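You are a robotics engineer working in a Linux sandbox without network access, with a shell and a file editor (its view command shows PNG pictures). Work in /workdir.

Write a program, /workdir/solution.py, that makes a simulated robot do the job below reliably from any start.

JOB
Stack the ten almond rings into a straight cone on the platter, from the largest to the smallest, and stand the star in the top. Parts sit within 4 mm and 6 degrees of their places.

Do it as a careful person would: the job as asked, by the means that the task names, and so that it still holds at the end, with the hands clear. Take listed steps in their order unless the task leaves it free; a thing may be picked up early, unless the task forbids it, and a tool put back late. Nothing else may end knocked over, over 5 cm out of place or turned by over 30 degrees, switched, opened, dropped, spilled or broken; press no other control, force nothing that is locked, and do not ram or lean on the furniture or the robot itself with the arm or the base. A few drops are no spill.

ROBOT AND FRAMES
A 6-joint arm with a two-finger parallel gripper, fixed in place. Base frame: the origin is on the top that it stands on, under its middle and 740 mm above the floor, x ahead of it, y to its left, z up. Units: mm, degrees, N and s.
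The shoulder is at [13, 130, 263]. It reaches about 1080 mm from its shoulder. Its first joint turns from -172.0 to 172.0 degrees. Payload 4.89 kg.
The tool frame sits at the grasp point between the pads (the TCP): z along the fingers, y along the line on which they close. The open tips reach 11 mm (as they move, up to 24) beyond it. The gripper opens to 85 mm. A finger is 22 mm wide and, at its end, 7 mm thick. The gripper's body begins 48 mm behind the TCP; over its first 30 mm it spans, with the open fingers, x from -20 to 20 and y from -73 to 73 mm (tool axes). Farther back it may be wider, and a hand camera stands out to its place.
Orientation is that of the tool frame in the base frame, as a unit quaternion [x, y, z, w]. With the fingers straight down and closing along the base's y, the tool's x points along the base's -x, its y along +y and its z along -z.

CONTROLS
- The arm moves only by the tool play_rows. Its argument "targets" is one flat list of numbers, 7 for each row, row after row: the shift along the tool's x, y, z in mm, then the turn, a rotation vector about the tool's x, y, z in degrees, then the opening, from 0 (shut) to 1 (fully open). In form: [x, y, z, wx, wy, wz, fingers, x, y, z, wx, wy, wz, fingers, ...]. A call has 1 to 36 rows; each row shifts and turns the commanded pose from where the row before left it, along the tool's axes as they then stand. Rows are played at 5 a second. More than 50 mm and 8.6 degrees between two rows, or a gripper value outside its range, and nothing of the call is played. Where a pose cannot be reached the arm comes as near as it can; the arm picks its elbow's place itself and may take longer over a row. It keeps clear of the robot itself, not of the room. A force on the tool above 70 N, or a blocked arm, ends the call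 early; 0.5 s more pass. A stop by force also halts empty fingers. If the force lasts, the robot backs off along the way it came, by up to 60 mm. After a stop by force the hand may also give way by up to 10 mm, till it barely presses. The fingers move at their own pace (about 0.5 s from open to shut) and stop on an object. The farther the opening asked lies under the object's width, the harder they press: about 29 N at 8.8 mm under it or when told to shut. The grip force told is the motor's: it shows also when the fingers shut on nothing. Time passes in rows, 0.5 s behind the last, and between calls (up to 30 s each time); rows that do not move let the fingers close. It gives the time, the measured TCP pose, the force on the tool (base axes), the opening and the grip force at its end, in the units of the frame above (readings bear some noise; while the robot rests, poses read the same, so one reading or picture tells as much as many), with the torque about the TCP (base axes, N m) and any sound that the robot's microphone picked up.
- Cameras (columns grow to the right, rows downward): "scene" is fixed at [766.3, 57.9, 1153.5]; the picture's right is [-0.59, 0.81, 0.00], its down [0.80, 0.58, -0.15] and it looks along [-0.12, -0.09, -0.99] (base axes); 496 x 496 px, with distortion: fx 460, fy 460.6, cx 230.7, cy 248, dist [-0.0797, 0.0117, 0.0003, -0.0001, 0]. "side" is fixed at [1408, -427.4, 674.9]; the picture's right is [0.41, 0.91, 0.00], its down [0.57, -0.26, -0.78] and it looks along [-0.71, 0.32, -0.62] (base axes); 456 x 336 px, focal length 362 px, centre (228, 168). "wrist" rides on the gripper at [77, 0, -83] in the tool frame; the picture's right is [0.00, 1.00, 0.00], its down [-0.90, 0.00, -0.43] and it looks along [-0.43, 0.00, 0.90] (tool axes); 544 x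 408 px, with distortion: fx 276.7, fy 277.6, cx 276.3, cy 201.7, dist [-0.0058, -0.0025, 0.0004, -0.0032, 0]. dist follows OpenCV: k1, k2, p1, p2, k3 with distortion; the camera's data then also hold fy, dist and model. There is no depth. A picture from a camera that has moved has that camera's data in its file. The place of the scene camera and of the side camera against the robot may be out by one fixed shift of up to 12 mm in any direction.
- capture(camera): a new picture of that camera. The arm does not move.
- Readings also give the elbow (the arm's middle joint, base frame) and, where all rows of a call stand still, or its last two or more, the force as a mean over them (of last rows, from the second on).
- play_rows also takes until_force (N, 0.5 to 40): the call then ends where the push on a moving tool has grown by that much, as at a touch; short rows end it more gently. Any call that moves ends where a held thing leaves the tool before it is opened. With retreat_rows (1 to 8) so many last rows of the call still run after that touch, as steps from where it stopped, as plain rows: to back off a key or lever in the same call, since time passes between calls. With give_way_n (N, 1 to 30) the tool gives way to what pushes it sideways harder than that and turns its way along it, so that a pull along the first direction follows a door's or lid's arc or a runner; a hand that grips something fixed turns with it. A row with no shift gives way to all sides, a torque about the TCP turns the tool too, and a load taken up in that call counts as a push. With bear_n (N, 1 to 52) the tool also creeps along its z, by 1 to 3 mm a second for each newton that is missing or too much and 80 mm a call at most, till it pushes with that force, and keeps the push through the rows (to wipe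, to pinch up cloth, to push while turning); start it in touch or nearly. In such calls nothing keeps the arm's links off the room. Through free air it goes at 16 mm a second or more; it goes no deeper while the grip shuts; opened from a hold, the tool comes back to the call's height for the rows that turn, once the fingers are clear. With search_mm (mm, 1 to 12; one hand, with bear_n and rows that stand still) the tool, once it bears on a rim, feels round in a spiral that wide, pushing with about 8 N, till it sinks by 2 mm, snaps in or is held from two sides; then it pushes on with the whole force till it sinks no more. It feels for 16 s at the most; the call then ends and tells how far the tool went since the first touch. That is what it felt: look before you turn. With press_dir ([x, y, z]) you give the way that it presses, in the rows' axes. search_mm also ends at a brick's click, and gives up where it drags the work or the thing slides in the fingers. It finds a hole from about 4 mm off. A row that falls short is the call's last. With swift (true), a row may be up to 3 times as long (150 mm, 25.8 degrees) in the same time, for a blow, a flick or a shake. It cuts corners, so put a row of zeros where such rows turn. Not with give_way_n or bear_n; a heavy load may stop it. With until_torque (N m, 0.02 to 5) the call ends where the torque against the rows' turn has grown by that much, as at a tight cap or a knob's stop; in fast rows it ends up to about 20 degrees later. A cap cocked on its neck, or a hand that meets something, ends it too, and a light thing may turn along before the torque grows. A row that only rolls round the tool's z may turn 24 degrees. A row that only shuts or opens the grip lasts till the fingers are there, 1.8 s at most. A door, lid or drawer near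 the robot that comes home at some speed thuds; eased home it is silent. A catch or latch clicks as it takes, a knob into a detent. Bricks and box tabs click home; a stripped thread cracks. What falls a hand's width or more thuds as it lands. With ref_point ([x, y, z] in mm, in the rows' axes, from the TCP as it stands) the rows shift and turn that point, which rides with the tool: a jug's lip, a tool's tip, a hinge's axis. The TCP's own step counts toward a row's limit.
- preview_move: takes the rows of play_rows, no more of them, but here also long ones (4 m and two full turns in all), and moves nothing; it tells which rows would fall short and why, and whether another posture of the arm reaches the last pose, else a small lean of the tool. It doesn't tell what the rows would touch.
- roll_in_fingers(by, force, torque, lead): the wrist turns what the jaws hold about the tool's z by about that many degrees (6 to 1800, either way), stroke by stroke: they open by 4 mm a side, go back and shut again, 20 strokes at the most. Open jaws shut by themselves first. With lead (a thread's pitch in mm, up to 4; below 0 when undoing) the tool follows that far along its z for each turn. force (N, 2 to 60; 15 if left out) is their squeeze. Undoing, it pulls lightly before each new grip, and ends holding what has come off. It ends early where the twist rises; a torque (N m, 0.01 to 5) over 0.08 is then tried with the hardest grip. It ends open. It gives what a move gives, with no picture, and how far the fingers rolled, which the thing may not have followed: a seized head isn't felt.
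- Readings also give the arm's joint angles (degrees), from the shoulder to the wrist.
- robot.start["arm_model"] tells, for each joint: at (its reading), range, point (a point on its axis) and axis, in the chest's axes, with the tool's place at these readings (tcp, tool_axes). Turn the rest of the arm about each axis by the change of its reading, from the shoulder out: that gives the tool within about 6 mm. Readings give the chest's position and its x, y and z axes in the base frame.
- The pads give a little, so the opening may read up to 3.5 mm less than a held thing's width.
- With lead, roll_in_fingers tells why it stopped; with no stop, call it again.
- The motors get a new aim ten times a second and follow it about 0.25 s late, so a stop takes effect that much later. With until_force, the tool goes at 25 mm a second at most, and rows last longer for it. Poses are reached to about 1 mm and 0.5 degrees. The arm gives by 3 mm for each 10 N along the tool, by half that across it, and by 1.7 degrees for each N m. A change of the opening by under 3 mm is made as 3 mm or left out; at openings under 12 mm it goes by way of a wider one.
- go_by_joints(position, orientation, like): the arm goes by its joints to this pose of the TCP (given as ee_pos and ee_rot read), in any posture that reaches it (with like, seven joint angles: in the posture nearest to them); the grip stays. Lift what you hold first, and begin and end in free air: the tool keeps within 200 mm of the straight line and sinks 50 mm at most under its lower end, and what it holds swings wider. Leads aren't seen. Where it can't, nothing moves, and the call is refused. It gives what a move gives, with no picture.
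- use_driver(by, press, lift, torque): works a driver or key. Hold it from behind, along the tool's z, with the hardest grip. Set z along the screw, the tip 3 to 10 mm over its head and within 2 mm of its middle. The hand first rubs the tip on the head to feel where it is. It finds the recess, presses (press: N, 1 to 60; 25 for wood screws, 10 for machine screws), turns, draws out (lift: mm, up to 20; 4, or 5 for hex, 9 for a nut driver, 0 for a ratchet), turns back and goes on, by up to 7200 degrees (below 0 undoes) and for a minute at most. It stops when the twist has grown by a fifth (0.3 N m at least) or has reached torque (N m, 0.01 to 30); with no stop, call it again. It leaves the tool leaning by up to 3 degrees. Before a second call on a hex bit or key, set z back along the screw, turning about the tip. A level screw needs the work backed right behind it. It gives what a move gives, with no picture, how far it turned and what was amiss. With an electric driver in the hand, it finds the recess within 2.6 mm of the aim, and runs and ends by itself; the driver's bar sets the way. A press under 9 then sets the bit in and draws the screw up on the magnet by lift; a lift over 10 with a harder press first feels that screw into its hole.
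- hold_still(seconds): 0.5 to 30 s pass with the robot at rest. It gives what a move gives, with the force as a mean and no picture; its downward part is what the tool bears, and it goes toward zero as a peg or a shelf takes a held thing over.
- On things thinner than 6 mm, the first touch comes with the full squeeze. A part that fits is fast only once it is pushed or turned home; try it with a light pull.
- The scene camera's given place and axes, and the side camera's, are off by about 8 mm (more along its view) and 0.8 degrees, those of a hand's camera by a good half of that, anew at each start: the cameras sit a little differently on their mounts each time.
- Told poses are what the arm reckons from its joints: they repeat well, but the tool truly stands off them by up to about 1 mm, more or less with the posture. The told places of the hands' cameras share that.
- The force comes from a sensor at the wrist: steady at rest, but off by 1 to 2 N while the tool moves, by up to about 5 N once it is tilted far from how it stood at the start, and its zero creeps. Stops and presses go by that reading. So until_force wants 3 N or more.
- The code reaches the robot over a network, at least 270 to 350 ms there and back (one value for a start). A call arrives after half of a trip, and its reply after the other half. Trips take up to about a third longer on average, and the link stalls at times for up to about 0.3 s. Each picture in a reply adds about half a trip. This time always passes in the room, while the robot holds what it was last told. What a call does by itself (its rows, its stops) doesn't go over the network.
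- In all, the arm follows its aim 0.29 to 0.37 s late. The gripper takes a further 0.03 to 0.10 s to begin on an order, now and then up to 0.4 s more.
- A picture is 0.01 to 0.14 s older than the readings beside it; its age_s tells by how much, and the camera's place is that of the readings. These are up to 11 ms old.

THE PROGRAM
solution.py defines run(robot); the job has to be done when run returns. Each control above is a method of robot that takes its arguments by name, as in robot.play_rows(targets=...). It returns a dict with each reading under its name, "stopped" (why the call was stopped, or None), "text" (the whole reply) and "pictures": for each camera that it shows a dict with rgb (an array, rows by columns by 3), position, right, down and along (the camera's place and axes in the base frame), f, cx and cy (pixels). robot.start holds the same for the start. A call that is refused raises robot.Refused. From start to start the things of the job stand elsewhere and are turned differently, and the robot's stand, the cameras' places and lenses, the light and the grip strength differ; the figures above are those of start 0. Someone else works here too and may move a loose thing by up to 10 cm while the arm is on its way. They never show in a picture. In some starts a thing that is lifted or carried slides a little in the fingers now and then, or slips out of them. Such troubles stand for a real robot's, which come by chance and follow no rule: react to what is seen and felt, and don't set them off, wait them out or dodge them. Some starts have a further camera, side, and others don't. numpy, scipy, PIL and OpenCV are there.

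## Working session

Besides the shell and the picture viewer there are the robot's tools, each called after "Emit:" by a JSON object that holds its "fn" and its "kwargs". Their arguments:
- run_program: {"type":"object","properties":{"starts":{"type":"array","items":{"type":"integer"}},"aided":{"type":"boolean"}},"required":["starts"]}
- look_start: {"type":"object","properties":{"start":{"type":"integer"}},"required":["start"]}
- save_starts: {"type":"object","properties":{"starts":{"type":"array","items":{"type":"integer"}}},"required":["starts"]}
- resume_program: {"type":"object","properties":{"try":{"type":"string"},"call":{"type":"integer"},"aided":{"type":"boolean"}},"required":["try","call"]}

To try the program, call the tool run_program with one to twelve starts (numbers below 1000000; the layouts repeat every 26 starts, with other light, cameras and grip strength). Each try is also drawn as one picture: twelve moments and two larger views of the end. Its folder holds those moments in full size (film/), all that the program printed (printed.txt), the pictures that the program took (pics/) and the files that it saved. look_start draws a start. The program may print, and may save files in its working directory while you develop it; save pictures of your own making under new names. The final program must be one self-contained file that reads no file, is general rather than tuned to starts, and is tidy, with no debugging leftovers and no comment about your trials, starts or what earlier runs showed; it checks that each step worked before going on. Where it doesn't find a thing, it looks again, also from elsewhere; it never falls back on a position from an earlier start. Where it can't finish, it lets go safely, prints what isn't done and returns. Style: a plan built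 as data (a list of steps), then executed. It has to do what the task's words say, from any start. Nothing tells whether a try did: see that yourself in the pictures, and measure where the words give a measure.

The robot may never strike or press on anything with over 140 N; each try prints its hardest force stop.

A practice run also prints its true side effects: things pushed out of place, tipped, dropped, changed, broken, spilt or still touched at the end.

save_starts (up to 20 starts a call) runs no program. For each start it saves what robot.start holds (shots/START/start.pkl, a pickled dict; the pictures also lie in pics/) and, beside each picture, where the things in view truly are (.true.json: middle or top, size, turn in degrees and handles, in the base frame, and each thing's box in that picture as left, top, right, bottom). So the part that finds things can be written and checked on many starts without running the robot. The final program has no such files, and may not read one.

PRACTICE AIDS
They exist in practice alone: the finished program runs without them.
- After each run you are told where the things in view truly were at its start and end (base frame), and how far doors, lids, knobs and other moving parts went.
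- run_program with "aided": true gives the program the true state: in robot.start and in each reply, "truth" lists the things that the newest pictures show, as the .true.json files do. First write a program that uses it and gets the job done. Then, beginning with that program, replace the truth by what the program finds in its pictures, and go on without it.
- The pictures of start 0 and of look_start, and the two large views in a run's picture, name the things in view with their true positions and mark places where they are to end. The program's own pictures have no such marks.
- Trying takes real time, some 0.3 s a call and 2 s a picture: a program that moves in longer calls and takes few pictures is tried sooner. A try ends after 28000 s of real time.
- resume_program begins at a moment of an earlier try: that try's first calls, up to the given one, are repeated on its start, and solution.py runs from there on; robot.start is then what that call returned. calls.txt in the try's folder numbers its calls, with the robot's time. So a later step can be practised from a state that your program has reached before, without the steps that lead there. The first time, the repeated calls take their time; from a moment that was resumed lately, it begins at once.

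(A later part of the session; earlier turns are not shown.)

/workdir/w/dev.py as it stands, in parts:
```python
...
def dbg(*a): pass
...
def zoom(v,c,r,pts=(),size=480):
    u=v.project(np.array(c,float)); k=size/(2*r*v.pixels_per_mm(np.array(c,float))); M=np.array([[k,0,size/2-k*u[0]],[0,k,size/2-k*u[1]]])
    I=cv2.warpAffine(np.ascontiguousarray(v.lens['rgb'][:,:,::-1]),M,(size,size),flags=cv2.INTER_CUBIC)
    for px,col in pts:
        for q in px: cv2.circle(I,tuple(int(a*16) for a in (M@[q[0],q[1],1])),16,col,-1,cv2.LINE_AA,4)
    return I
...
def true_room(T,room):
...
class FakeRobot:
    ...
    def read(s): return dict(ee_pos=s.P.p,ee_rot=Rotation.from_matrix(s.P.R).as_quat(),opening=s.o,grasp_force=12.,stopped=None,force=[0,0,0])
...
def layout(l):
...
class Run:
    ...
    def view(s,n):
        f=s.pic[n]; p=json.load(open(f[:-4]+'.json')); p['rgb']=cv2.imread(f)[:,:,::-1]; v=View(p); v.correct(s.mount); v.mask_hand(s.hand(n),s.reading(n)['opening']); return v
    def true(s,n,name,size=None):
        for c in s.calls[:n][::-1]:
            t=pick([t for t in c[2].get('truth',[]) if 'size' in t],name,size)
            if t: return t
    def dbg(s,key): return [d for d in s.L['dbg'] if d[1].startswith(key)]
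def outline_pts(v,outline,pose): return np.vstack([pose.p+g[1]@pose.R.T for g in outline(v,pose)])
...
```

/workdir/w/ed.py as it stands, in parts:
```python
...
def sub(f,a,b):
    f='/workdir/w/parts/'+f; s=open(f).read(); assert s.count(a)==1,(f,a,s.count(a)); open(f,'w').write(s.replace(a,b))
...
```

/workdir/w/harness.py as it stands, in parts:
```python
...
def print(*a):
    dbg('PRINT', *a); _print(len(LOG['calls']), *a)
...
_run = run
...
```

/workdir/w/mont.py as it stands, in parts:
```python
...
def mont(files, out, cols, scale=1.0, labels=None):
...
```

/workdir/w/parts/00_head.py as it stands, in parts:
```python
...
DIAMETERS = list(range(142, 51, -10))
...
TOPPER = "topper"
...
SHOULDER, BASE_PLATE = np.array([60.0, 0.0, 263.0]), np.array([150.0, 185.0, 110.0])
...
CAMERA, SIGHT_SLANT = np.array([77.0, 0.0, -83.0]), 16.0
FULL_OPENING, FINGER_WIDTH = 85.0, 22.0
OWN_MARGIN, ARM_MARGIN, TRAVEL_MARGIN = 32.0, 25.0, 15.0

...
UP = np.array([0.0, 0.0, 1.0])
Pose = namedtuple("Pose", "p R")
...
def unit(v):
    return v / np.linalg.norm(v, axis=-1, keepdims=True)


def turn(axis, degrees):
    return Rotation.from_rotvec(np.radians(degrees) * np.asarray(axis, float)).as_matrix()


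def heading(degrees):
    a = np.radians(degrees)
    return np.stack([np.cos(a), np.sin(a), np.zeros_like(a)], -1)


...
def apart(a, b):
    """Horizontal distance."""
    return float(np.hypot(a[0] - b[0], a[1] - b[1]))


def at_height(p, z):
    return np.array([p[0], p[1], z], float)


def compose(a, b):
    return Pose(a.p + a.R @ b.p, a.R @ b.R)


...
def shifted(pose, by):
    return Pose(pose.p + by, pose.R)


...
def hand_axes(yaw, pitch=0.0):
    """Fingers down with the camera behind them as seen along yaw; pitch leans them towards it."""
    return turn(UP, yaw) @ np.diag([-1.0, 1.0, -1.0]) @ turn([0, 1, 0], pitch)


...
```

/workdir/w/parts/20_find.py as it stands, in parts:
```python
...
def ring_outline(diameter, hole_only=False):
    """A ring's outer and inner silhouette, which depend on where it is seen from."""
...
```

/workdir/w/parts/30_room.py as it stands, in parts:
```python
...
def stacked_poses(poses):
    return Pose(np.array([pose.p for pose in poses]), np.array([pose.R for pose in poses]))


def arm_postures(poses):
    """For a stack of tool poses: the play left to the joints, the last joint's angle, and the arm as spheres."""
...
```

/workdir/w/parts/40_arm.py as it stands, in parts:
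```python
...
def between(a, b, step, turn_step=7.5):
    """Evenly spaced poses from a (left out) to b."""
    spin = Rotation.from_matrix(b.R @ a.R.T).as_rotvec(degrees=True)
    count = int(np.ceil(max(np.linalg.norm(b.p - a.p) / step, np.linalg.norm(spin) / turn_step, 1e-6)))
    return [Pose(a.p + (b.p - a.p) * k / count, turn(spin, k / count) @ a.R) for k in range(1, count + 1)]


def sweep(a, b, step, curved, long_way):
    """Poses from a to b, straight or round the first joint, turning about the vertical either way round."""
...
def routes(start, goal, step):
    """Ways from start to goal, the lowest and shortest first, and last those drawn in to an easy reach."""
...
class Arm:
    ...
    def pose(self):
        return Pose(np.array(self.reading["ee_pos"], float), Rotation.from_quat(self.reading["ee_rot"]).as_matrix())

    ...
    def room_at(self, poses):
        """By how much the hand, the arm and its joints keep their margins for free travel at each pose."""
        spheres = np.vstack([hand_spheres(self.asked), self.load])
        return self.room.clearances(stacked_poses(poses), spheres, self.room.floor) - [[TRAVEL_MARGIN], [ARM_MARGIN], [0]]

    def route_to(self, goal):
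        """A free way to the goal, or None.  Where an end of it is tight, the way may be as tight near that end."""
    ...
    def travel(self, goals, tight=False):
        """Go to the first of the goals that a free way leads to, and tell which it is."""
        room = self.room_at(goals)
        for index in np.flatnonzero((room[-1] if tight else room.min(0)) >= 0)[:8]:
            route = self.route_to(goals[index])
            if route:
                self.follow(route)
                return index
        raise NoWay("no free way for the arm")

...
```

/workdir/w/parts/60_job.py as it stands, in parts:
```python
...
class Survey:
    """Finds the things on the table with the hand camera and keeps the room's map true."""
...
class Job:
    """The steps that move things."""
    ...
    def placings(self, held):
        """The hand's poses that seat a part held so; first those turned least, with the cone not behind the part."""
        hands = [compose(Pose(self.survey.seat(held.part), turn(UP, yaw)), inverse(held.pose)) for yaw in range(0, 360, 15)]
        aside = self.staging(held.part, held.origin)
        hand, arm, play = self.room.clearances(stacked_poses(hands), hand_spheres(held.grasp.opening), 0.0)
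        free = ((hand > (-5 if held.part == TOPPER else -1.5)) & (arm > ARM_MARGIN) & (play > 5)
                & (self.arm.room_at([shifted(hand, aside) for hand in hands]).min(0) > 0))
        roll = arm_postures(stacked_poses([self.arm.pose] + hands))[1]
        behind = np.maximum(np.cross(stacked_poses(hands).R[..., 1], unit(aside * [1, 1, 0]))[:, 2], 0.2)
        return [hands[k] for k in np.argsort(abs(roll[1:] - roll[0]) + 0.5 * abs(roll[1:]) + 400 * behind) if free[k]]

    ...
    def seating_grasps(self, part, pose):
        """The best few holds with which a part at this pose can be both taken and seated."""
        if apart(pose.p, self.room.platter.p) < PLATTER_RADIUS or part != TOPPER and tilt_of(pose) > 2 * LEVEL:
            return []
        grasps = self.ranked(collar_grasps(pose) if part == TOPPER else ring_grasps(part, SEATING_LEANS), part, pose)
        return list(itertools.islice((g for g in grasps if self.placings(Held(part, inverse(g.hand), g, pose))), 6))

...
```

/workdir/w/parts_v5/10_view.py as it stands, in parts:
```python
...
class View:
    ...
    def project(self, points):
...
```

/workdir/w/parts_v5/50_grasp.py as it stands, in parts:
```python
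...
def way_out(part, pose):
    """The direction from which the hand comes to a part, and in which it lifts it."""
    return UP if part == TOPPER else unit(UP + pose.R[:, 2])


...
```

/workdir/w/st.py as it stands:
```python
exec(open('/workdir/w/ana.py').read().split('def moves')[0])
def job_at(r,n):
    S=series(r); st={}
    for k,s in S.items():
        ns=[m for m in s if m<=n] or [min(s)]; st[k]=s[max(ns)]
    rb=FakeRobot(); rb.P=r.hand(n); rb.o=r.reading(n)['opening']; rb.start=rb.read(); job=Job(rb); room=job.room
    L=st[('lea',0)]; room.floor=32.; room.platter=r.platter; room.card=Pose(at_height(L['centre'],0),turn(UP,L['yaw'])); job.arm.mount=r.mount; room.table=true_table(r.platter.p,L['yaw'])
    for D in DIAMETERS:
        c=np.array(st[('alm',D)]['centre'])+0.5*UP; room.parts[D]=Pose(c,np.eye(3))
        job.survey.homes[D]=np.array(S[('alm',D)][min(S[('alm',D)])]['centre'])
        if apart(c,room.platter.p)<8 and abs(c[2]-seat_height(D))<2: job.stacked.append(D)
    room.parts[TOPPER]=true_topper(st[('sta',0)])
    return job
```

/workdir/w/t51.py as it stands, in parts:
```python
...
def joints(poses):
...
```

```bash
cd /workdir/w && cat > t66.py <<'E'
exec(open('st.py').read()); exec(open('t51.py').read().split("if __name__")[0].split('\n',1)[1])
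r=Run('100'); job=job_at(r,397); arm=job.arm; job.room.table=Pose(*r.dbg('flat')[1][2][1]); P=job.room.parts[52]=Pose(*[d for d in r.dbg('meas') if d[0]==396][0][2][2])
gs=job.seating_grasps(52,P); arm.asked=gs[0].opening
print(arm.pose.p,joints(stacked_poses([arm.pose]))[0],arm.room_at([arm.pose]).T)
for g in gs:
    goal=shifted(compose(P,g.hand),48*way_out(52,P)); print(g.width,goal.p,joints(stacked_poses([goal]))[0].round(),arm.room_at([goal]).T,arm.route_to(goal) is not None)
goal=shifted(compose(P,gs[0].hand),48*way_out(52,P))
for k,route in enumerate(routes(arm.pose,goal,45.)):
    poses=[arm.pose]+route; room=arm.room_at(poses); print(k,len(route),room.min(1).round(),room.argmin(1),abs(np.diff(arm_postures(stacked_poses(poses))[1])).max().round())
E
python3 t66.py
```

```text
[191.1 178.1 168. ] [[  17.27  -40.4   157.48  118.15   90.67 -132.72]] [[102.81 109.85   1.76]]
52 [202.48 173.71  77.76] [[ 26.   1. 153. 137. 100. -33.]] [[  9.48 173.02   9.48]] False
52 [202.82 173.44  77.75] [[ 22.   1. 153. 134.  96. -22.]] [[  9.38 167.11  14.03]] False
52 [203.09 173.1   77.73] [[ 18.  -0. 153. 133.  93. -12.]] [[  9.35 156.63  23.76]] False
52 [203.25 172.7   77.72] [[ 13.  -1. 154. 132.  90.  -2.]] [[  9.38 142.16  25.39]] False
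52 [202.48 173.71  77.76] [[ 26.   1. 153. 137. 100. 147.]] [[  9.48 173.02   9.48]] False
52 [202.82 173.44  77.75] [[ 22.   1. 153. 134.  96. 158.]] [[  9.38 167.11  14.03]] False
0 15 [  9.  98. -13.] [14  4  7] 9.0
1 15 [  9.  98. -13.] [14  4  7] 9.0
2 39 [  9.  99. -52.] [38 22 17] 352.0
3 39 [  9.  99. -52.] [38 22 17] 352.0
4 17 [  9.  86. -53.] [17  6  8] 9.0
5 17 [  9.  86. -53.] [17  6  8] 9.0
6 41 [  9. 108. -39.] [41  3  7] 352.0
7 41 [  9. 108. -39.] [41  3  7] 352.0
8 17 [  9.  74. -72.] [17  7  8] 9.0
9 17 [  9.  74. -71.] [17  7  8] 9.0
10 41 [  9. 109. -43.] [41  3 16] 352.0
11 41 [  9. 109. -43.] [41  3 16] 352.0
12 21 [  9.  61. -95.] [21 10 10] 9.0
13 21 [  9.  61. -95.] [21 10 10] 9.0
14 45 [  9. 101. -48.] [45 40 17] 352.0
15 45 [  9. 101. -48.] [45 40 17] 352.0
16 25 [  9.  59. -99.] [25 12 12] 9.0
17 25 [  9.  59. -99.] [25 12 12] 9.0
18 49 [  9.  93. -39.] [49 42 11] 352.0
19 49 [  9.  93. -39.] [49 42 11] 352.0
20 29 [  9.  64. -90.] [29 14 14] 9.0
21 29 [  9.  64. -90.] [29 14 14] 9.0
22 53 [  9.  93. -39.] [53 46 13] 352.0
23 53 [  9.  93. -39.] [53 46 13] 352.0
24 21 [  9. 110.  -6.] [17  0  2] 8.0
25 21 [  9. 110.  -6.] [17  0  2] 8.0
26 45 [  3. 110. -33.] [32  0 12] 352.0
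27 45 [  3. 110. -33.] [32  0 12] 352.0
28 21 [  9. 110.  -6.] [21  0  2] 8.0
29 21 [  9. 110.  -6.] [21  0  2] 8.0
30 45 [  9. 110. -33.] [45  0 12] 352.0
31 45 [  9. 110. -33.] [45  0 12] 352.0
32 22 [  9. 105. -16.] [22  1  2] 8.0
33 22 [  9. 105. -16.] [22  1  2] 8.0
34 46 [  9. 105. -33.] [46  1 12] 352.0
35 46 [  9. 105. -33.] [46  1 12] 352.0
36 24 [  9.  97. -35.] [24  1  3] 8.0
37 24 [  9.  97. -35.] [24  1  3] 8.0
38 48 [  9.  97. -35.] [48  1  3] 352.0
39 48 [  9.  97. -35.] [48  1  3] 352.0
40 27 [  9.  89. -51.] [27  2  3] 8.0
41 27 [  9.  89. -51.] [27  2  3] 8.0
42 51 [  9.  89. -51.] [51  2  3] 352.0
43 51 [  9.  89. -51.] [51  2  3] 352.0
44 31 [  9.  82. -60.] [31  3  4] 8.0
45 31 [  9.  82. -60.] [31  3  4] 8.0
46 55 [  9.  82. -60.] [55  3  4] 352.0
47 55 [  9.  82. -60.] [55  3  4] 352.0
```

```bash
cd /workdir/w && cat > t67.py <<'E'
exec(open('dev.py').read())
from multiprocessing import Pool
def mk(kind):
    def routes(start, goal, step):
        def drawn_in(pose, most, height, kind):
            if kind=='r':
                radius = apart(pose.p, SHOULDER); place = pose.p + (pose.p - SHOULDER) / radius * np.clip(600 - radius, -most, most)
            else:
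                way=(np.array([600,0,0])-pose.p)*[1,1,0]; place=pose.p+unit(way)*min(most,np.linalg.norm(way))
            return Pose(at_height(place, height or pose.p[2]), pose.R)
        lowest = max(start.p[2], goal.p[2])
        heights = [None, lowest] + [z for z in (130, 200, 280, 370, 460) if z > lowest + 20]
        for (k,most), height in itertools.product(kind, heights):
            a, b = drawn_in(start, most, height,k), drawn_in(goal, most, height,k)
            for long_way, curved in itertools.product((False, True), repeat=2):
                yield between(start, a, step) + sweep(a, b, step, curved, long_way) + between(b, goal, step)
    return routes
V={'r':[('r',0),('r',150)],'e':[('r',0),('e',150)],'e2':[('r',0),('e',120),('e',280)],'re':[('r',0),('r',150),('e',200)]}
def bench(l):
    global routes
    rng=np.random.default_rng(l); T=layout(l); rb=FakeRobot(); job=Job(rb); true_room(T,job.room); arm=job.arm; arm.asked=40
    P=[]; parts=list(job.room.parts.values())+[job.room.platter]*2
    while len(P)<50:
        t=parts[rng.integers(len(parts))].p+rng.normal(0,25,3)*[1,1,0]; d,sl=[(250,15),(280,55),(175,30),(260,65),(160,16)][rng.integers(5)]
        ax=hand_axes(rng.uniform(0,360),SIGHT_SLANT-sl); p=Pose(t-ax@(CAMERA+d*(turn([0,1,0],-SIGHT_SLANT)@UP)),ax)
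        r=arm.room_at([p])
        if r.min()>=0 and (r[2]<25 or rng.random()<0.15): P.append(p)
    out={k:[] for k in V}
    for a,b in zip(P,P[1:]):
        rb.P=a; arm.reading=rb.read()
        for k in V:
            routes=mk(V[k]); out[k].append(arm.route_to(b) is None)
    return l,{k:sum(v) for k,v in out.items()}
with Pool(2) as p:
    for x in p.map(bench,[22,12,5,0,4,17]): print(x)
E
time python3 t67.py
```

```text
(22, {'r': 0, 'e': 3, 'e2': 3, 're': 0})
(12, {'r': 0, 'e': 2, 'e2': 0, 're': 0})
(5, {'r': 0, 'e': 0, 'e2': 0, 're': 0})
(0, {'r': 0, 'e': 0, 'e2': 0, 're': 0})
(4, {'r': 2, 'e': 2, 'e2': 2, 're': 2})
(17, {'r': 1, 'e': 1, 'e2': 1, 're': 1})
real	0m11.882s
user	0m20.709s
sys	0m0.460s
```

```bash
cd /workdir/w && cat > e.py <<'E'
exec(open('ed.py').read())
sub('40_arm.py','''(room[-1] if tight else room.min(0)) >= 0)[:8]:''','''room[-1] >= 0 if tight else room.min(0) >= ELBOW_ROOM)[:8]:''')
sub('60_job.py','''& (arm > ARM_MARGIN) & (play > 5)
                & (self.arm.room_at([shifted(hand, aside) for hand in hands]).min(0) > 0))''','''& (arm > ARM_MARGIN) & (play > ELBOW_ROOM)
                & (self.arm.room_at([shifted(hand, aside) for hand in hands]).min(0) > ELBOW_ROOM))''')
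sub('00_head.py','OWN_MARGIN, ARM_MARGIN, TRAVEL_MARGIN = 32.0, 25.0, 15.0','OWN_MARGIN, ARM_MARGIN, TRAVEL_MARGIN, ELBOW_ROOM = 32.0, 25.0, 15.0, 5.0')
E
python3 e.py; python3 ksim.py | sed 's/c-*[0-9]*>[-+0-9]* //g' | tr '\n' ';'; cat > sab2.py <<'E'

def dev_run(robot):
    rng = np.random.default_rng(int(np.asarray(robot.start['pictures']['scene']['rgb'], np.int64).sum()) % 100000)
    todo = {int(rng.choice(DIAMETERS[:4])): 5.0, int(rng.choice(DIAMETERS[4:])): 5.0, TOPPER: float(rng.uniform(3, 9))}
    print('SABOTAGE', str(todo))
    place, check = Job.place, Survey.check_ring
    def my_place(job, allowance):
        by = todo.pop(job.held.part, 0); job.survey.blind = by > 0 and job.held.part != TOPPER
        place(job, allowance + by * heading(rng.uniform(0, 360)))
    def my_check(sv, d):
        miss = check(sv, d)
        if getattr(sv, 'blind', False): sv.blind = False; return 0 * miss
        return miss
    Job.place, Survey.check_ring = my_place, my_check
    _run(robot)
E
cd ..; w/build.sh w/sab2.py
```

```text
0 132/15 72a/15 52a/20 rows 1047 6s;1 fetch [615. 184.  11.] 52a/5 toppera/60 rows 1097 6s;2 52a/5 toppera/60 rows 1029 6s;3 52a/5 rows 1028 6s;4 72a/10 rows 1125 6s;5 132/20 fetch [ 725. -371.   10.] rows 1101 6s;6 132/10 52a/20 toppera/60 rows 1057 6s;7 52a/10 rows 1025 6s;8 72a/5 52a/15 rows 1016 6s;9 toppera/30 rows 1023 5s;10 72a/10 52a/5 toppera/60 rows 1097 6s;11 132/10 72a/5 52a/20 toppera/60 rows 1059 6s;12 fetch [ 336. -230.   20.] toppera/40 rows 1136 8s;13 52a/10 rows 1036 6s;14 52a/10 rows 1061 6s;15 72a/5 52a/10 rows 1023 6s;16 132/10 72a/10 52a/20 rows 1059 6s;17 fetch [599. 191.  10.] rows 1080 6s;18 52a/10 rows 1051 6s;19 72a/5 52a/10 rows 1042 6s;20 52a/10 rows 1042 6s;21 72a/10 toppera/60 rows 1073 6s;22 132/10 52a/20 rows 1051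 6s;23 72a/5 52a/5 rows 1050 6s;24 102/5 72a/10 rows 1045 6s;25 132/5 52a/15 rows 1021 5s;1653 solution.py
```

Emit:
{"fn": "run_program", "kwargs": {"starts": [103,82,84], "aided": true}}

```text
start 103: the program ran to its end; ended at 1042 s after 522 calls; force stops 0; side effects: none; picture: runs/025_start103/film.png
truly, at the start (base frame, mm): red rimmed platter middle [528.0, -65.0, 7.0], turned 134.0 degrees; almond ring middle [760.0, -336.0, 10.0], turned 135.0 degrees; almond ring middle [247.0, 140.0, 10.0], turned 176.0 degrees; almond ring middle [467.0, 160.0, 10.0], turned -147.0 degrees; almond ring middle [642.0, -232.0, 10.0], turned -114.0 degrees; almond ring middle [362.0, 33.0, 10.0], turned -73.0 degrees; almond ring middle [726.0, -124.0, 10.0], turned 51.0 degrees; almond ring middle [354.0, 236.0, 10.0], turned 1.0 degrees; almond ring middle [937.0, -173.0, 10.0], turned -58.0 degrees; almond ring middle [760.0, -336.0, 10.0], turned 71.0 degrees; almond ring middle [247.0, 140.0, 10.0], turned 112.0 degrees; star topper middle [347.0, 319.0, 37.0], turned 139.0 degrees; leaflet middle [350.0, -258.0, 133.0], turned 135.0 degrees; lined cookie sheet middle [764.0, -233.0, 7.0], turned 135.0 degrees
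truly, at the end (base frame, mm): red rimmed platter middle [528.0, -65.0, 7.0], turned 134.0 degrees; almond ring middle [529.0, -66.0, 14.0], turned 151.0 degrees; almond ring middle [529.0, -65.0, 27.0], turned 85.0 degrees; almond ring middle [528.0, -66.0, 40.0], turned 168.0 degrees; almond ring middle [528.0, -65.0, 53.0], turned -145.0 degrees; almond ring middle [529.0, -66.0, 66.0], turned -88.0 degrees; almond ring middle [530.0, -65.0, 79.0], turned 5.0 degrees; almond ring middle [528.0, -66.0, 92.0], turned -57.0 degrees; almond ring middle [529.0, -65.0, 105.0], turned -39.0 degrees; almond ring middle [528.0, -66.0, 118.0], turned 85.0 degrees; almond ring middle [529.0, -63.0, 131.0], turned 142.0 degrees; star topper middle [529.0, -62.0, 159.0], turned 65.0 degrees; leaflet middle [350.0, -258.0, 133.0], turned 135.0 degrees; lined cookie sheet middle [351.0, 149.0, 7.0], turned 139.0 degrees
0 SABOTAGE {112: 5.0, 82: 5.0, 'topper': 4.43416250937446}
150 check that the cone is straight: the 112 mm ring had left its place
180 stack the 112 mm ring: stopped in row 5: the held thing left the tool; the commanded pose is now the measured one
274 stack the 92 mm ring: the fingers found nothing
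364 check that the cone is straight: the 82 mm ring had left its place
522 The cone is stacked and the star stands in its top.

start 82: the program ran to its end; ended at 1592 s after 814 calls; force stops 0; side effects: none; picture: runs/025_start82/film.png
truly, at the start (base frame, mm): red rimmed platter middle [402.0, -374.0, 7.0], turned 2.0 degrees; almond ring middle [400.0, -725.0, 10.0], turned 90.0 degrees; almond ring middle [391.0, -29.0, 10.0], turned 132.0 degrees; almond ring middle [564.0, -167.0, 10.0], turned 169.0 degrees; almond ring middle [390.0, -568.0, 10.0], turned -159.0 degrees; almond ring middle [400.0, -186.0, 10.0], turned -117.0 degrees; almond ring middle [605.0, -589.0, 10.0], turned 105.0 degrees; almond ring middle [535.0, -34.0, 10.0], turned -43.0 degrees; almond ring middle [550.0, -817.0, 9.0], turned 41.0 degrees; almond ring middle [536.0, -695.0, 10.0], turned -177.0 degrees; almond ring middle [391.0, -29.0, 10.0], turned 68.0 degrees; star topper middle [587.0, 58.0, 37.0], turned -150.0 degrees; leaflet middle [164.0, -356.0, 133.0], turned 87.0 degrees; lined cookie sheet middle [472.0, -95.0, 7.0], turned 95.0 degrees; lined cookie sheet middle [475.0, -655.0, 7.0], turned 90.0 degrees
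truly, at the end (base frame, mm): red rimmed platter middle [403.0, -373.0, 7.0], turned 2.0 degrees; almond ring middle [402.0, -374.0, 14.0], turned 119.0 degrees; almond ring middle [399.0, -379.0, 27.0], turned 6.0 degrees; almond ring middle [392.0, -31.0, 10.0], turned 169.0 degrees; almond ring middle [401.0, -726.0, 10.0], turned -143.0 degrees; almond ring middle [401.0, -187.0, 10.0], turned -117.0 degrees; almond ring middle [605.0, -589.0, 10.0], turned 105.0 degrees; almond ring middle [536.0, -35.0, 10.0], turned -43.0 degrees; almond ring middle [550.0, -817.0, 9.0], turned 41.0 degrees; almond ring middle [536.0, -695.0, 10.0], turned -177.0 degrees; almond ring middle [393.0, -30.0, 10.0], turned 68.0 degrees; star topper middle [588.0, 57.0, 37.0], turned -150.0 degrees; leaflet middle [164.0, -356.0, 133.0], turned 87.0 degrees
0 SABOTAGE {142: 5.0, 72: 5.0, 'topper': 3.6845571934430286}
191 check that the cone is straight: the 142 mm ring had left its place
232 stack the 132 mm ring: a finger came down on something
379 check that the cone is straight: the 132 mm ring had left its place
439 stack the 132 mm ring: the ring is not on the cone
496 stack the 132 mm ring: the ring is not on the cone
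557 stack the 132 mm ring: the ring is not on the cone
614 stack the 132 mm ring: the ring is not on the cone
695 stack the 132 mm ring: the ring is not on the cone
752 stack the 132 mm ring: the ring is not on the cone
811 stack the 132 mm ring: the ring is not on the cone
814 Not done: stack the 132 mm ring; stack the 122 mm ring; stack the 112 mm ring; check that the cone is straight; stack the 102 mm ring; stack the 92 mm ring; stack the 82 mm ring; check that the cone is straight; stack the 72 mm ring; stack the 62 mm ring; stack the 52 mm ring; check that the cone is straight; stand the star in the top; check that the cone is straight; take the hand clear

start 84: the program ran to its end; ended at 1374 s after 681 calls; force stops 0; side effects: none; picture: runs/025_start84/film.png
truly, at the start (base frame, mm): red rimmed platter middle [506.0, -32.0, 7.0], turned 135.0 degrees; almond ring middle [732.0, -290.0, 10.0], turned 133.0 degrees; almond ring middle [212.0, 168.0, 10.0], turned 171.0 degrees; almond ring middle [433.0, 169.0, 10.0], turned -152.0 degrees; almond ring middle [617.0, -183.0, 10.0], turned -116.0 degrees; almond ring middle [333.0, 27.0, 10.0], turned 131.0 degrees; almond ring middle [753.0, -42.0, 10.0], turned -70.0 degrees; almond ring middle [327.0, 255.0, 10.0], turned -4.0 degrees; almond ring middle [925.0, -221.0, 10.0], turned 157.0 degrees; almond ring middle [732.0, -290.0, 10.0], turned 69.0 degrees; almond ring middle [212.0, 168.0, 10.0], turned 107.0 degrees; star topper middle [259.0, 421.0, 13.0], turned -125.0 degrees; lined cookie sheet middle [316.0, 168.0, 7.0], turned 134.0 degrees; leaflet middle [315.0, -223.0, 133.0], turned 135.0 degrees
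truly, at the end (base frame, mm): red rimmed platter middle [506.0, -32.0, 7.0], turned 135.0 degrees; almond ring middle [504.0, -31.0, 14.0], turned 147.0 degrees; almond ring middle [506.0, -32.0, 27.0], turned 71.0 degrees; almond ring middle [506.0, -32.0, 40.0], turned 178.0 degrees; almond ring middle [506.0, -32.0, 53.0], turned -131.0 degrees; almond ring middle [505.0, -33.0, 66.0], turned 72.0 degrees; almond ring middle [505.0, -31.0, 79.0], turned -175.0 degrees; almond ring middle [505.0, -31.0, 92.0], turned -62.0 degrees; almond ring middle [505.0, -32.0, 105.0], turned 157.0 degrees; almond ring middle [505.0, -31.0, 118.0], turned 85.0 degrees; almond ring middle [505.0, -32.0, 131.0], turned 90.0 degrees; star topper middle [504.0, -31.0, 159.0], turned 165.0 degrees; leaflet middle [315.0, -223.0, 133.0], turned 135.0 degrees; lined cookie sheet middle [316.0, 168.0, 7.0], turned 134.0 degrees
0 SABOTAGE {112: 5.0, 102: 5.0, 'topper': 5.44718315970468}
115 stack the 112 mm ring: the fingers found nothing
186 check that the cone is straight: the 112 mm ring had left its place
358 check that the cone is straight: the 102 mm ring had left its place
548 stand the star in the top: the star is not straight in the top
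600 stand the star in the top: the 52 mm ring had left its place
681 The cone is stacked and the star stands in its top.
```

```bash
cd /workdir/w && awk '$1>255 && $1<275' ../runs/025_start103/dbg.txt | grep "grip\|grasp" | cut -c1-200;  awk '$1>98 && $1<116' ../runs/025_start84/dbg.txt | grep "grip\|grasp" | cut -c1-200; awk '$1>186 && $1<500' ../runs/025_start82/dbg.txt | grep -v "low\|plat\|grip"| cut -c1-150
```

```text
260 grasp [765.0 -123.6 31.4] 1 15.0
263 grip 2.3 12.2 0.1
265 grip 4.3 10.5 0.0
267 grip 5.8 8.8 0.0
269 grip 6.9 8.0 0.0
271 grip 7.8 8.0 0.1
273 grip 8.4 5.9 0.1
101 grasp [659.0 -206.9 31.2] 0 15.0
104 grip 2.3 12.2 0.1
106 grip 4.3 10.5 0.0
108 grip 5.8 8.5 0.1
110 grip 6.9 7.1 0.0
112 grip 7.8 6.5 0.1
114 grip 8.4 7.1 0.0
191 PRINT check that the cone is straight: the 142 mm ring had left its place
202 askew <[391.8 -568.0 9.8] t1.3 s0.92 v0.95> <[391.0 -568.3 10.5] t0.3 s0.90 v1.00>
202 meas 142 <[391.0 -568.3 10.5] t0.3 s0.90 v1.00>
204 meas 142 <[391.2 -568.1 10.3] t0.7 s0.93 v1.00>
207 hover <[391.6 -568.2 10.3] t0.8 s0.85 v0.74> <[391.6 -568.2 10.3] t0.8 s0.88 v0.88>
207 grasp [408.2 -507.0 30.3] 0 15.0
215 inhand [393.2 -539.3 62.4] t0.2 <[393.5 -538.7 62.5] t0.3 s0.82 v0.51>
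219 down -0.0 [-0.20 0.60 0.40] [402.0 -373.1 14.5] t0.5
223 check <[401.7 -373.3 14.5] t0.0 s1.00 v1.00> 1.1
225 meas 132 <[563.9 -168.5 6.2] t3.9 s0.93 v1.00>
228 hover <[563.6 -168.1 8.1] t1.9 s0.85 v0.74> <[563.7 -168.1 8.1] t1.9 s0.86 v0.88>
228 grasp [577.5 -224.6 29.7] 1 15.0
232 PRINT stack the 132 mm ring: a finger came down on something
243 askew <[535.7 -156.8 9.6] t0.2 s0.83 v0.93> <[536.1 -156.5 10.2] t0.2 s0.78 v0.98>
243 meas 132 <[536.1 -156.5 10.2] t0.2 s0.78 v0.98>
249 cone <[402.9 -373.1 -0.20] t0.0 s0.83 v1.00> <[402.1 -374.0 14.7] t0.0 s0.70 v1.00>
251 check <[401.8 -373.2 14.5] t0.0 s1.00 v1.00> 1.1
253 meas 132 <[536.1 -156.6 6.2] t4.0 s0.96 v1.00>
256 hover <[536.2 -156.8 9.5] t1.6 s0.88 v0.77> <[536.2 -156.8 9.5] t1.6 s0.87 v0.89>
256 grasp [549.6 -100.4 31.9] 1 15.0
264 inhand [488.4 -236.1 75.8] t0.3 <[487.7 -234.6 75.5] t1.0 s0.66 v0.59>
268 down 0.5 [-0.20 0.40 0.20] [403.0 -372.0 28.0] t0.4
272 check <[403.9 -371.2 27.5] t0.0 s0.60 v1.00> 2.1
274 meas 122 <[391.4 -29.2 11.0] t0.1 s0.93 v1.00>
277 hover <[391.6 -29.2 10.6] t0.1 s0.89 v0.79> <[391.6 -29.2 10.6] t0.1 s0.92 v0.90>
277 grasp [418.3 17.2 30.6] 0 15.0
285 inhand [398.7 -217.6 89.7] t0.4 <[398.4 -216.7 90.1] t1.2 s0.68 v0.56>
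289 down -0.0 [0.20 -0.50 1.8] [402.9 -373.0 40.5] t0.1
293 check <[403.3 -373.2 40.5] t0.0 s0.68 v1.00> 0.4
295 meas 112 <[401.0 -725.2 10.9] t0.2 s0.92 v1.00>
298 hover <[401.4 -725.1 10.3] t0.3 s0.90 v0.79> <[401.4 -725.1 10.3] t0.3 s0.93 v0.90>
298 grasp [414.1 -678.3 30.3] 0 15.0
306 inhand [402.2 -524.3 101.0] t0.4 <[403.5 -523.7 100.8] t1.2 s0.85 v0.55>
310 down 0.2 [-0.20 -0.20 0.10] [403.6 -372.3 53.7] t0.1
314 check <[404.8 -372.7 53.5] t0.0 s0.98 v1.00> 2.0
320 cone <[403.0 -373.0 -0.00] t0.0 s0.69 v1.00> <[402.2 -373.8 15.1] t0.0 s0.70 v1.00> <[405.3 -368.1 24.8] t0.0 s0.68 v1.00> <[402.3 -374.5 39.3] t0
326 cone <[403.0 -372.9 0.06] t0.0 s0.71 v1.00> <[405.0 -367.8 24.8] t0.0 s0.70 v1.00>
328 check <[404.8 -372.4 53.5] t0.0 s1.00 v1.00> 1.9
330 grasp [439.2 -338.3 73.4] 0 15.0
336 aside [400.8 -724.6 10.5] t0.0 [434.8 -691.3 30.8] t179.7
345 check <[403.3 -372.9 40.5] t0.0 s0.66 v1.00> 0.4
347 grasp [417.2 -424.6 60.4] 0 15.0
353 aside [391.3 -29.3 10.5] t0.0 [404.5 -80.1 30.7] t179.6
362 check <[403.9 -370.8 27.5] t0.0 s0.60 v1.00> 2.4
364 grasp [419.4 -314.4 47.4] 0 15.0
372 aside [564.4 -166.4 10.5] t0.0 [580.3 -111.0 30.8] t179.8
379 PRINT check that the cone is straight: the 132 mm ring had left its place
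390 askew <[567.8 -160.7 9.4] t0.2 s0.84 v0.94> <[567.7 -160.1 10.0] t0.7 s0.79 v1.00>
390 meas 132 <[567.7 -160.1 10.0] t0.7 s0.79 v1.00>
396 cone <[402.8 -373.0 -0.15] t0.0 s0.83 v1.00> <[401.9 -374.3 14.8] t0.0 s0.76 v1.00>
398 check <[401.7 -373.5 14.5] t0.0 s1.00 v1.00> 1.5
400 meas 132 <[567.9 -159.7 10.1] t3.7 s0.91 v1.00>
403 hover <[568.1 -159.9 9.6] t2.6 s0.87 v0.75> <[568.1 -159.9 9.6] t2.6 s0.91 v0.88>
403 grasp [625.3 -174.4 27.9] 4 15.0
411 inhand [502.0 -246.0 76.2] t0.2 <[501.3 -246.8 76.4] t1.3 s0.77 v0.54>
415 down -1.8 [0.80 -0.60 0.30] [402.8 -372.3 25.5] t0.1
419 check <[403.4 -375.2 27.5] t0.0 s1.00 v1.00> 2.5
421 grasp [444.7 -416.5 47.4] 0 15.0
431 inhand [501.8 -245.5 75.2] t0.1 <[503.0 -244.9 72.6] t1.5 s0.70 v0.58>
435 down -0.2 [1.0 -0.50 0.80] [402.4 -371.0 27.3] t0.0
439 check <[405.1 -372.6 27.5] t0.0 s0.58 v1.00> 2.1
439 PRINT stack the 132 mm ring: the ring is not on the cone
442 check <[405.0 -372.5 27.5] t0.0 s0.57 v1.00> 2.1
452 askew <[406.0 -373.3 26.4] t1.8 s0.81 v0.32> <[406.2 -372.4 24.8] t3.0 s0.47 v1.00>
452 meas 132 <[406.0 -373.3 26.4] t1.8 s0.81 v0.32>
454 grasp [435.3 -423.3 47.9] 2 15.0
460 aside [564.4 -166.4 10.5] t0.0 [592.8 -216.7 30.1] t179.9
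473 cone <[403.0 -373.2 -0.00] t0.0 s0.83 v1.00> <[402.0 -374.5 14.9] t0.0 s0.69 v1.00>
475 check <[401.9 -373.8 14.5] t0.0 s1.00 v1.00> 1.5
477 meas 132 <[567.1 -169.1 2.4] t5.0 s0.94 v1.00>
480 hover <[566.6 -168.9 3.2] t6.6 s0.44 v0.76> <[566.6 -168.9 3.2] t6.6 s0.73 v0.89>
480 grasp [615.2 -196.5 29.7] 5 15.0
488 inhand [504.1 -247.8 75.6] t0.3 <[504.6 -247.7 79.5] t4.1 s0.67 v0.52>
492 down -0.5 [-0.20 -0.20 1.2] [402.0 -373.1 27.4] t0.4
496 check <[403.3 -376.3 27.5] t0.0 s0.56 v1.00> 3.4
496 PRINT stack the 132 mm ring: the ring is not on the cone
499 check <[403.3 -376.3 27.5] t0.0 s0.56 v1.00> 3.4
```

```bash
cd /workdir/w && cat > t68.py <<'E'
exec(open('dev.py').read())
r=Run('82'); ims=[]
m=[d for d in r.dbg('meas') if ' 132 ' in d[1]]
for d in (m[0],m[1],m[-2]):
    n=d[0]; v=r.view(n); t=r.true(n,'alm',132); print(n,t); P=Pose(at_height(t['centre'],10.5),np.eye(3)); ims.append(zoom(v,P.p,90,[(v.project(outline_pts(v,ring_outline(132),P)[::3]),(255,0,0))]))
for n in (r.dbg('check')[1][0],272,439):
    v=r.view(n); t=r.true(n,'alm',132); print(n,t); P=Pose(at_height(t['centre'],27.5),np.eye(3)); ims.append(zoom(v,P.p,90,[(v.project(outline_pts(v,ring_outline(132),P)[::3]),(255,0,0))]))
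mont(ims,'o.png',3,1)
for d in r.dbg('grip'):
    if d[0]<262: print(d[0],d[1][5:],end=' | ')
E
python3 t68.py;  awk '$1>130 && $1<192' ../runs/025_start82/dbg.txt | grep -v "plat\|cone"| cut -c1-120
```

```text
52 {'name': 'almond ring', 'centre': [391.0, -29.0, 10.0], 'size': [132.0, 132.0, 13.0], 'yaw': 132.0, 'tilt': 0, 'foot_top_z': [4.0, 17.0]}
225 {'name': 'almond ring', 'centre': [564.0, -168.0, 10.0], 'size': [132.0, 132.0, 13.0], 'yaw': 163.0, 'tilt': 0, 'foot_top_z': [4.0, 17.0]}
765 {'name': 'almond ring', 'centre': [401.0, -380.0, 27.0], 'size': [132.0, 132.0, 13.0], 'yaw': 24.0, 'tilt': 0, 'foot_top_z': [21.0, 34.0]}
71 {'name': 'almond ring', 'centre': [403.0, -373.0, 27.0], 'size': [132.0, 132.0, 13.0], 'yaw': 162.0, 'tilt': 0, 'foot_top_z': [21.0, 34.0]}
272 {'name': 'almond ring', 'centre': [407.0, -365.0, 27.0], 'size': [132.0, 132.0, 13.0], 'yaw': 131.0, 'tilt': 0, 'foot_top_z': [21.0, 34.0]}
439 {'name': 'almond ring', 'centre': [407.0, -374.0, 27.0], 'size': [132.0, 132.0, 13.0], 'yaw': 101.0, 'tilt': 0, 'foot_top_z': [21.0, 34.0]}
37 2.3 14.3 4.8 | 39 4.1 14.3 12.1 | 58 2.3 15.0 7.7 | 60 3.5 15.0 12.4 | 79 2.3 15.0 11.0 | 98 2.3 15.7 9.3 | 100 3.1 15.7 12.2 | 130 2.3 15.7 10.0 | 145 2.3 15.0 8.9 | 147 3.2 15.0 12.1 | 162 2.3 22.8 1.9 | 164 4.3 13.3 7.8 | 166 5.2 13.3 10.8 | 181 2.3 14.3 5.2 | 183 4.0 14.0 9.9 | 210 2.3 14.7 8.0 | 212 3.4 14.7 12.3 | 259 2.3 14.7 5.9 | 261 3.9 14.3 12.4 | 131 aside [400.8 -724.6 10.5] t0.0 [434.6 -691.1 30.8] t179.9
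134 low [0.23 0.01 7.4] [0.00 -0.20 0.50] row's line, as far along as the tool got
136 low [0.23 -0.29 7.6] [-0.10 -0.50 0.50] row's line, as far along as the tool got
140 check <[402.2 -373.0 40.5] t0.0 s1.00 v1.00> 0.7
142 grasp [440.1 -335.2 60.4] 0 15.0
144 low [0.23 -0.19 -0.32] [0.70 -0.60 0.90] None
145 grip 2.3 15.0 8.9
147 grip 3.2 15.0 12.1
148 aside [391.3 -29.3 10.5] t0.0 [428.8 7.5 30.2] t179.9
151 low [0.31 -0.63 8.2] [-0.40 -0.30 0.20] row's line, as far along as the tool got
153 low [0.71 0.17 7.9] [0.50 -0.30 0.20] row's line, as far along as the tool got
157 check <[403.1 -372.0 27.5] t0.0 s1.00 v1.00> 0.9
159 grasp [418.5 -428.5 47.4] 0 15.0
161 low [-0.22 0.08 -0.72] [0.20 -0.10 1.3] None
162 grip 2.3 22.8 1.9
164 grip 4.3 13.3 7.8
166 grip 5.2 13.3 10.8
167 aside [564.4 -166.4 10.5] t0.0 [579.4 -222.1 29.7] t179.6
170 low [0.68 -0.84 8.2] [0.20 -0.50 0.60] row's line, as far along as the tool got
172 low [0.28 -0.54 8.0] [0.70 -0.20 0.40] row's line, as far along as the tool got
176 check <[405.2 -368.8 14.5] t0.0 s1.00 v1.00> 4.5
178 grasp [405.0 -432.3 34.4] 0 15.0
180 low [0.09 -0.08 -0.12] [0.10 -0.10 0.50] None
181 grip 2.3 14.3 5.2
183 grip 4.0 14.0 9.9
184 aside [390.2 -567.9 10.5] t0.0 [390.0 -630.6 30.5] t179.8
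187 low [0.84 -0.40 7.7] [-0.40 -0.40 0.40] row's line, as far along as the tool got
189 low [0.64 -0.30 7.6] [0.00 -0.70 0.50] row's line, as far along as the tool got
```

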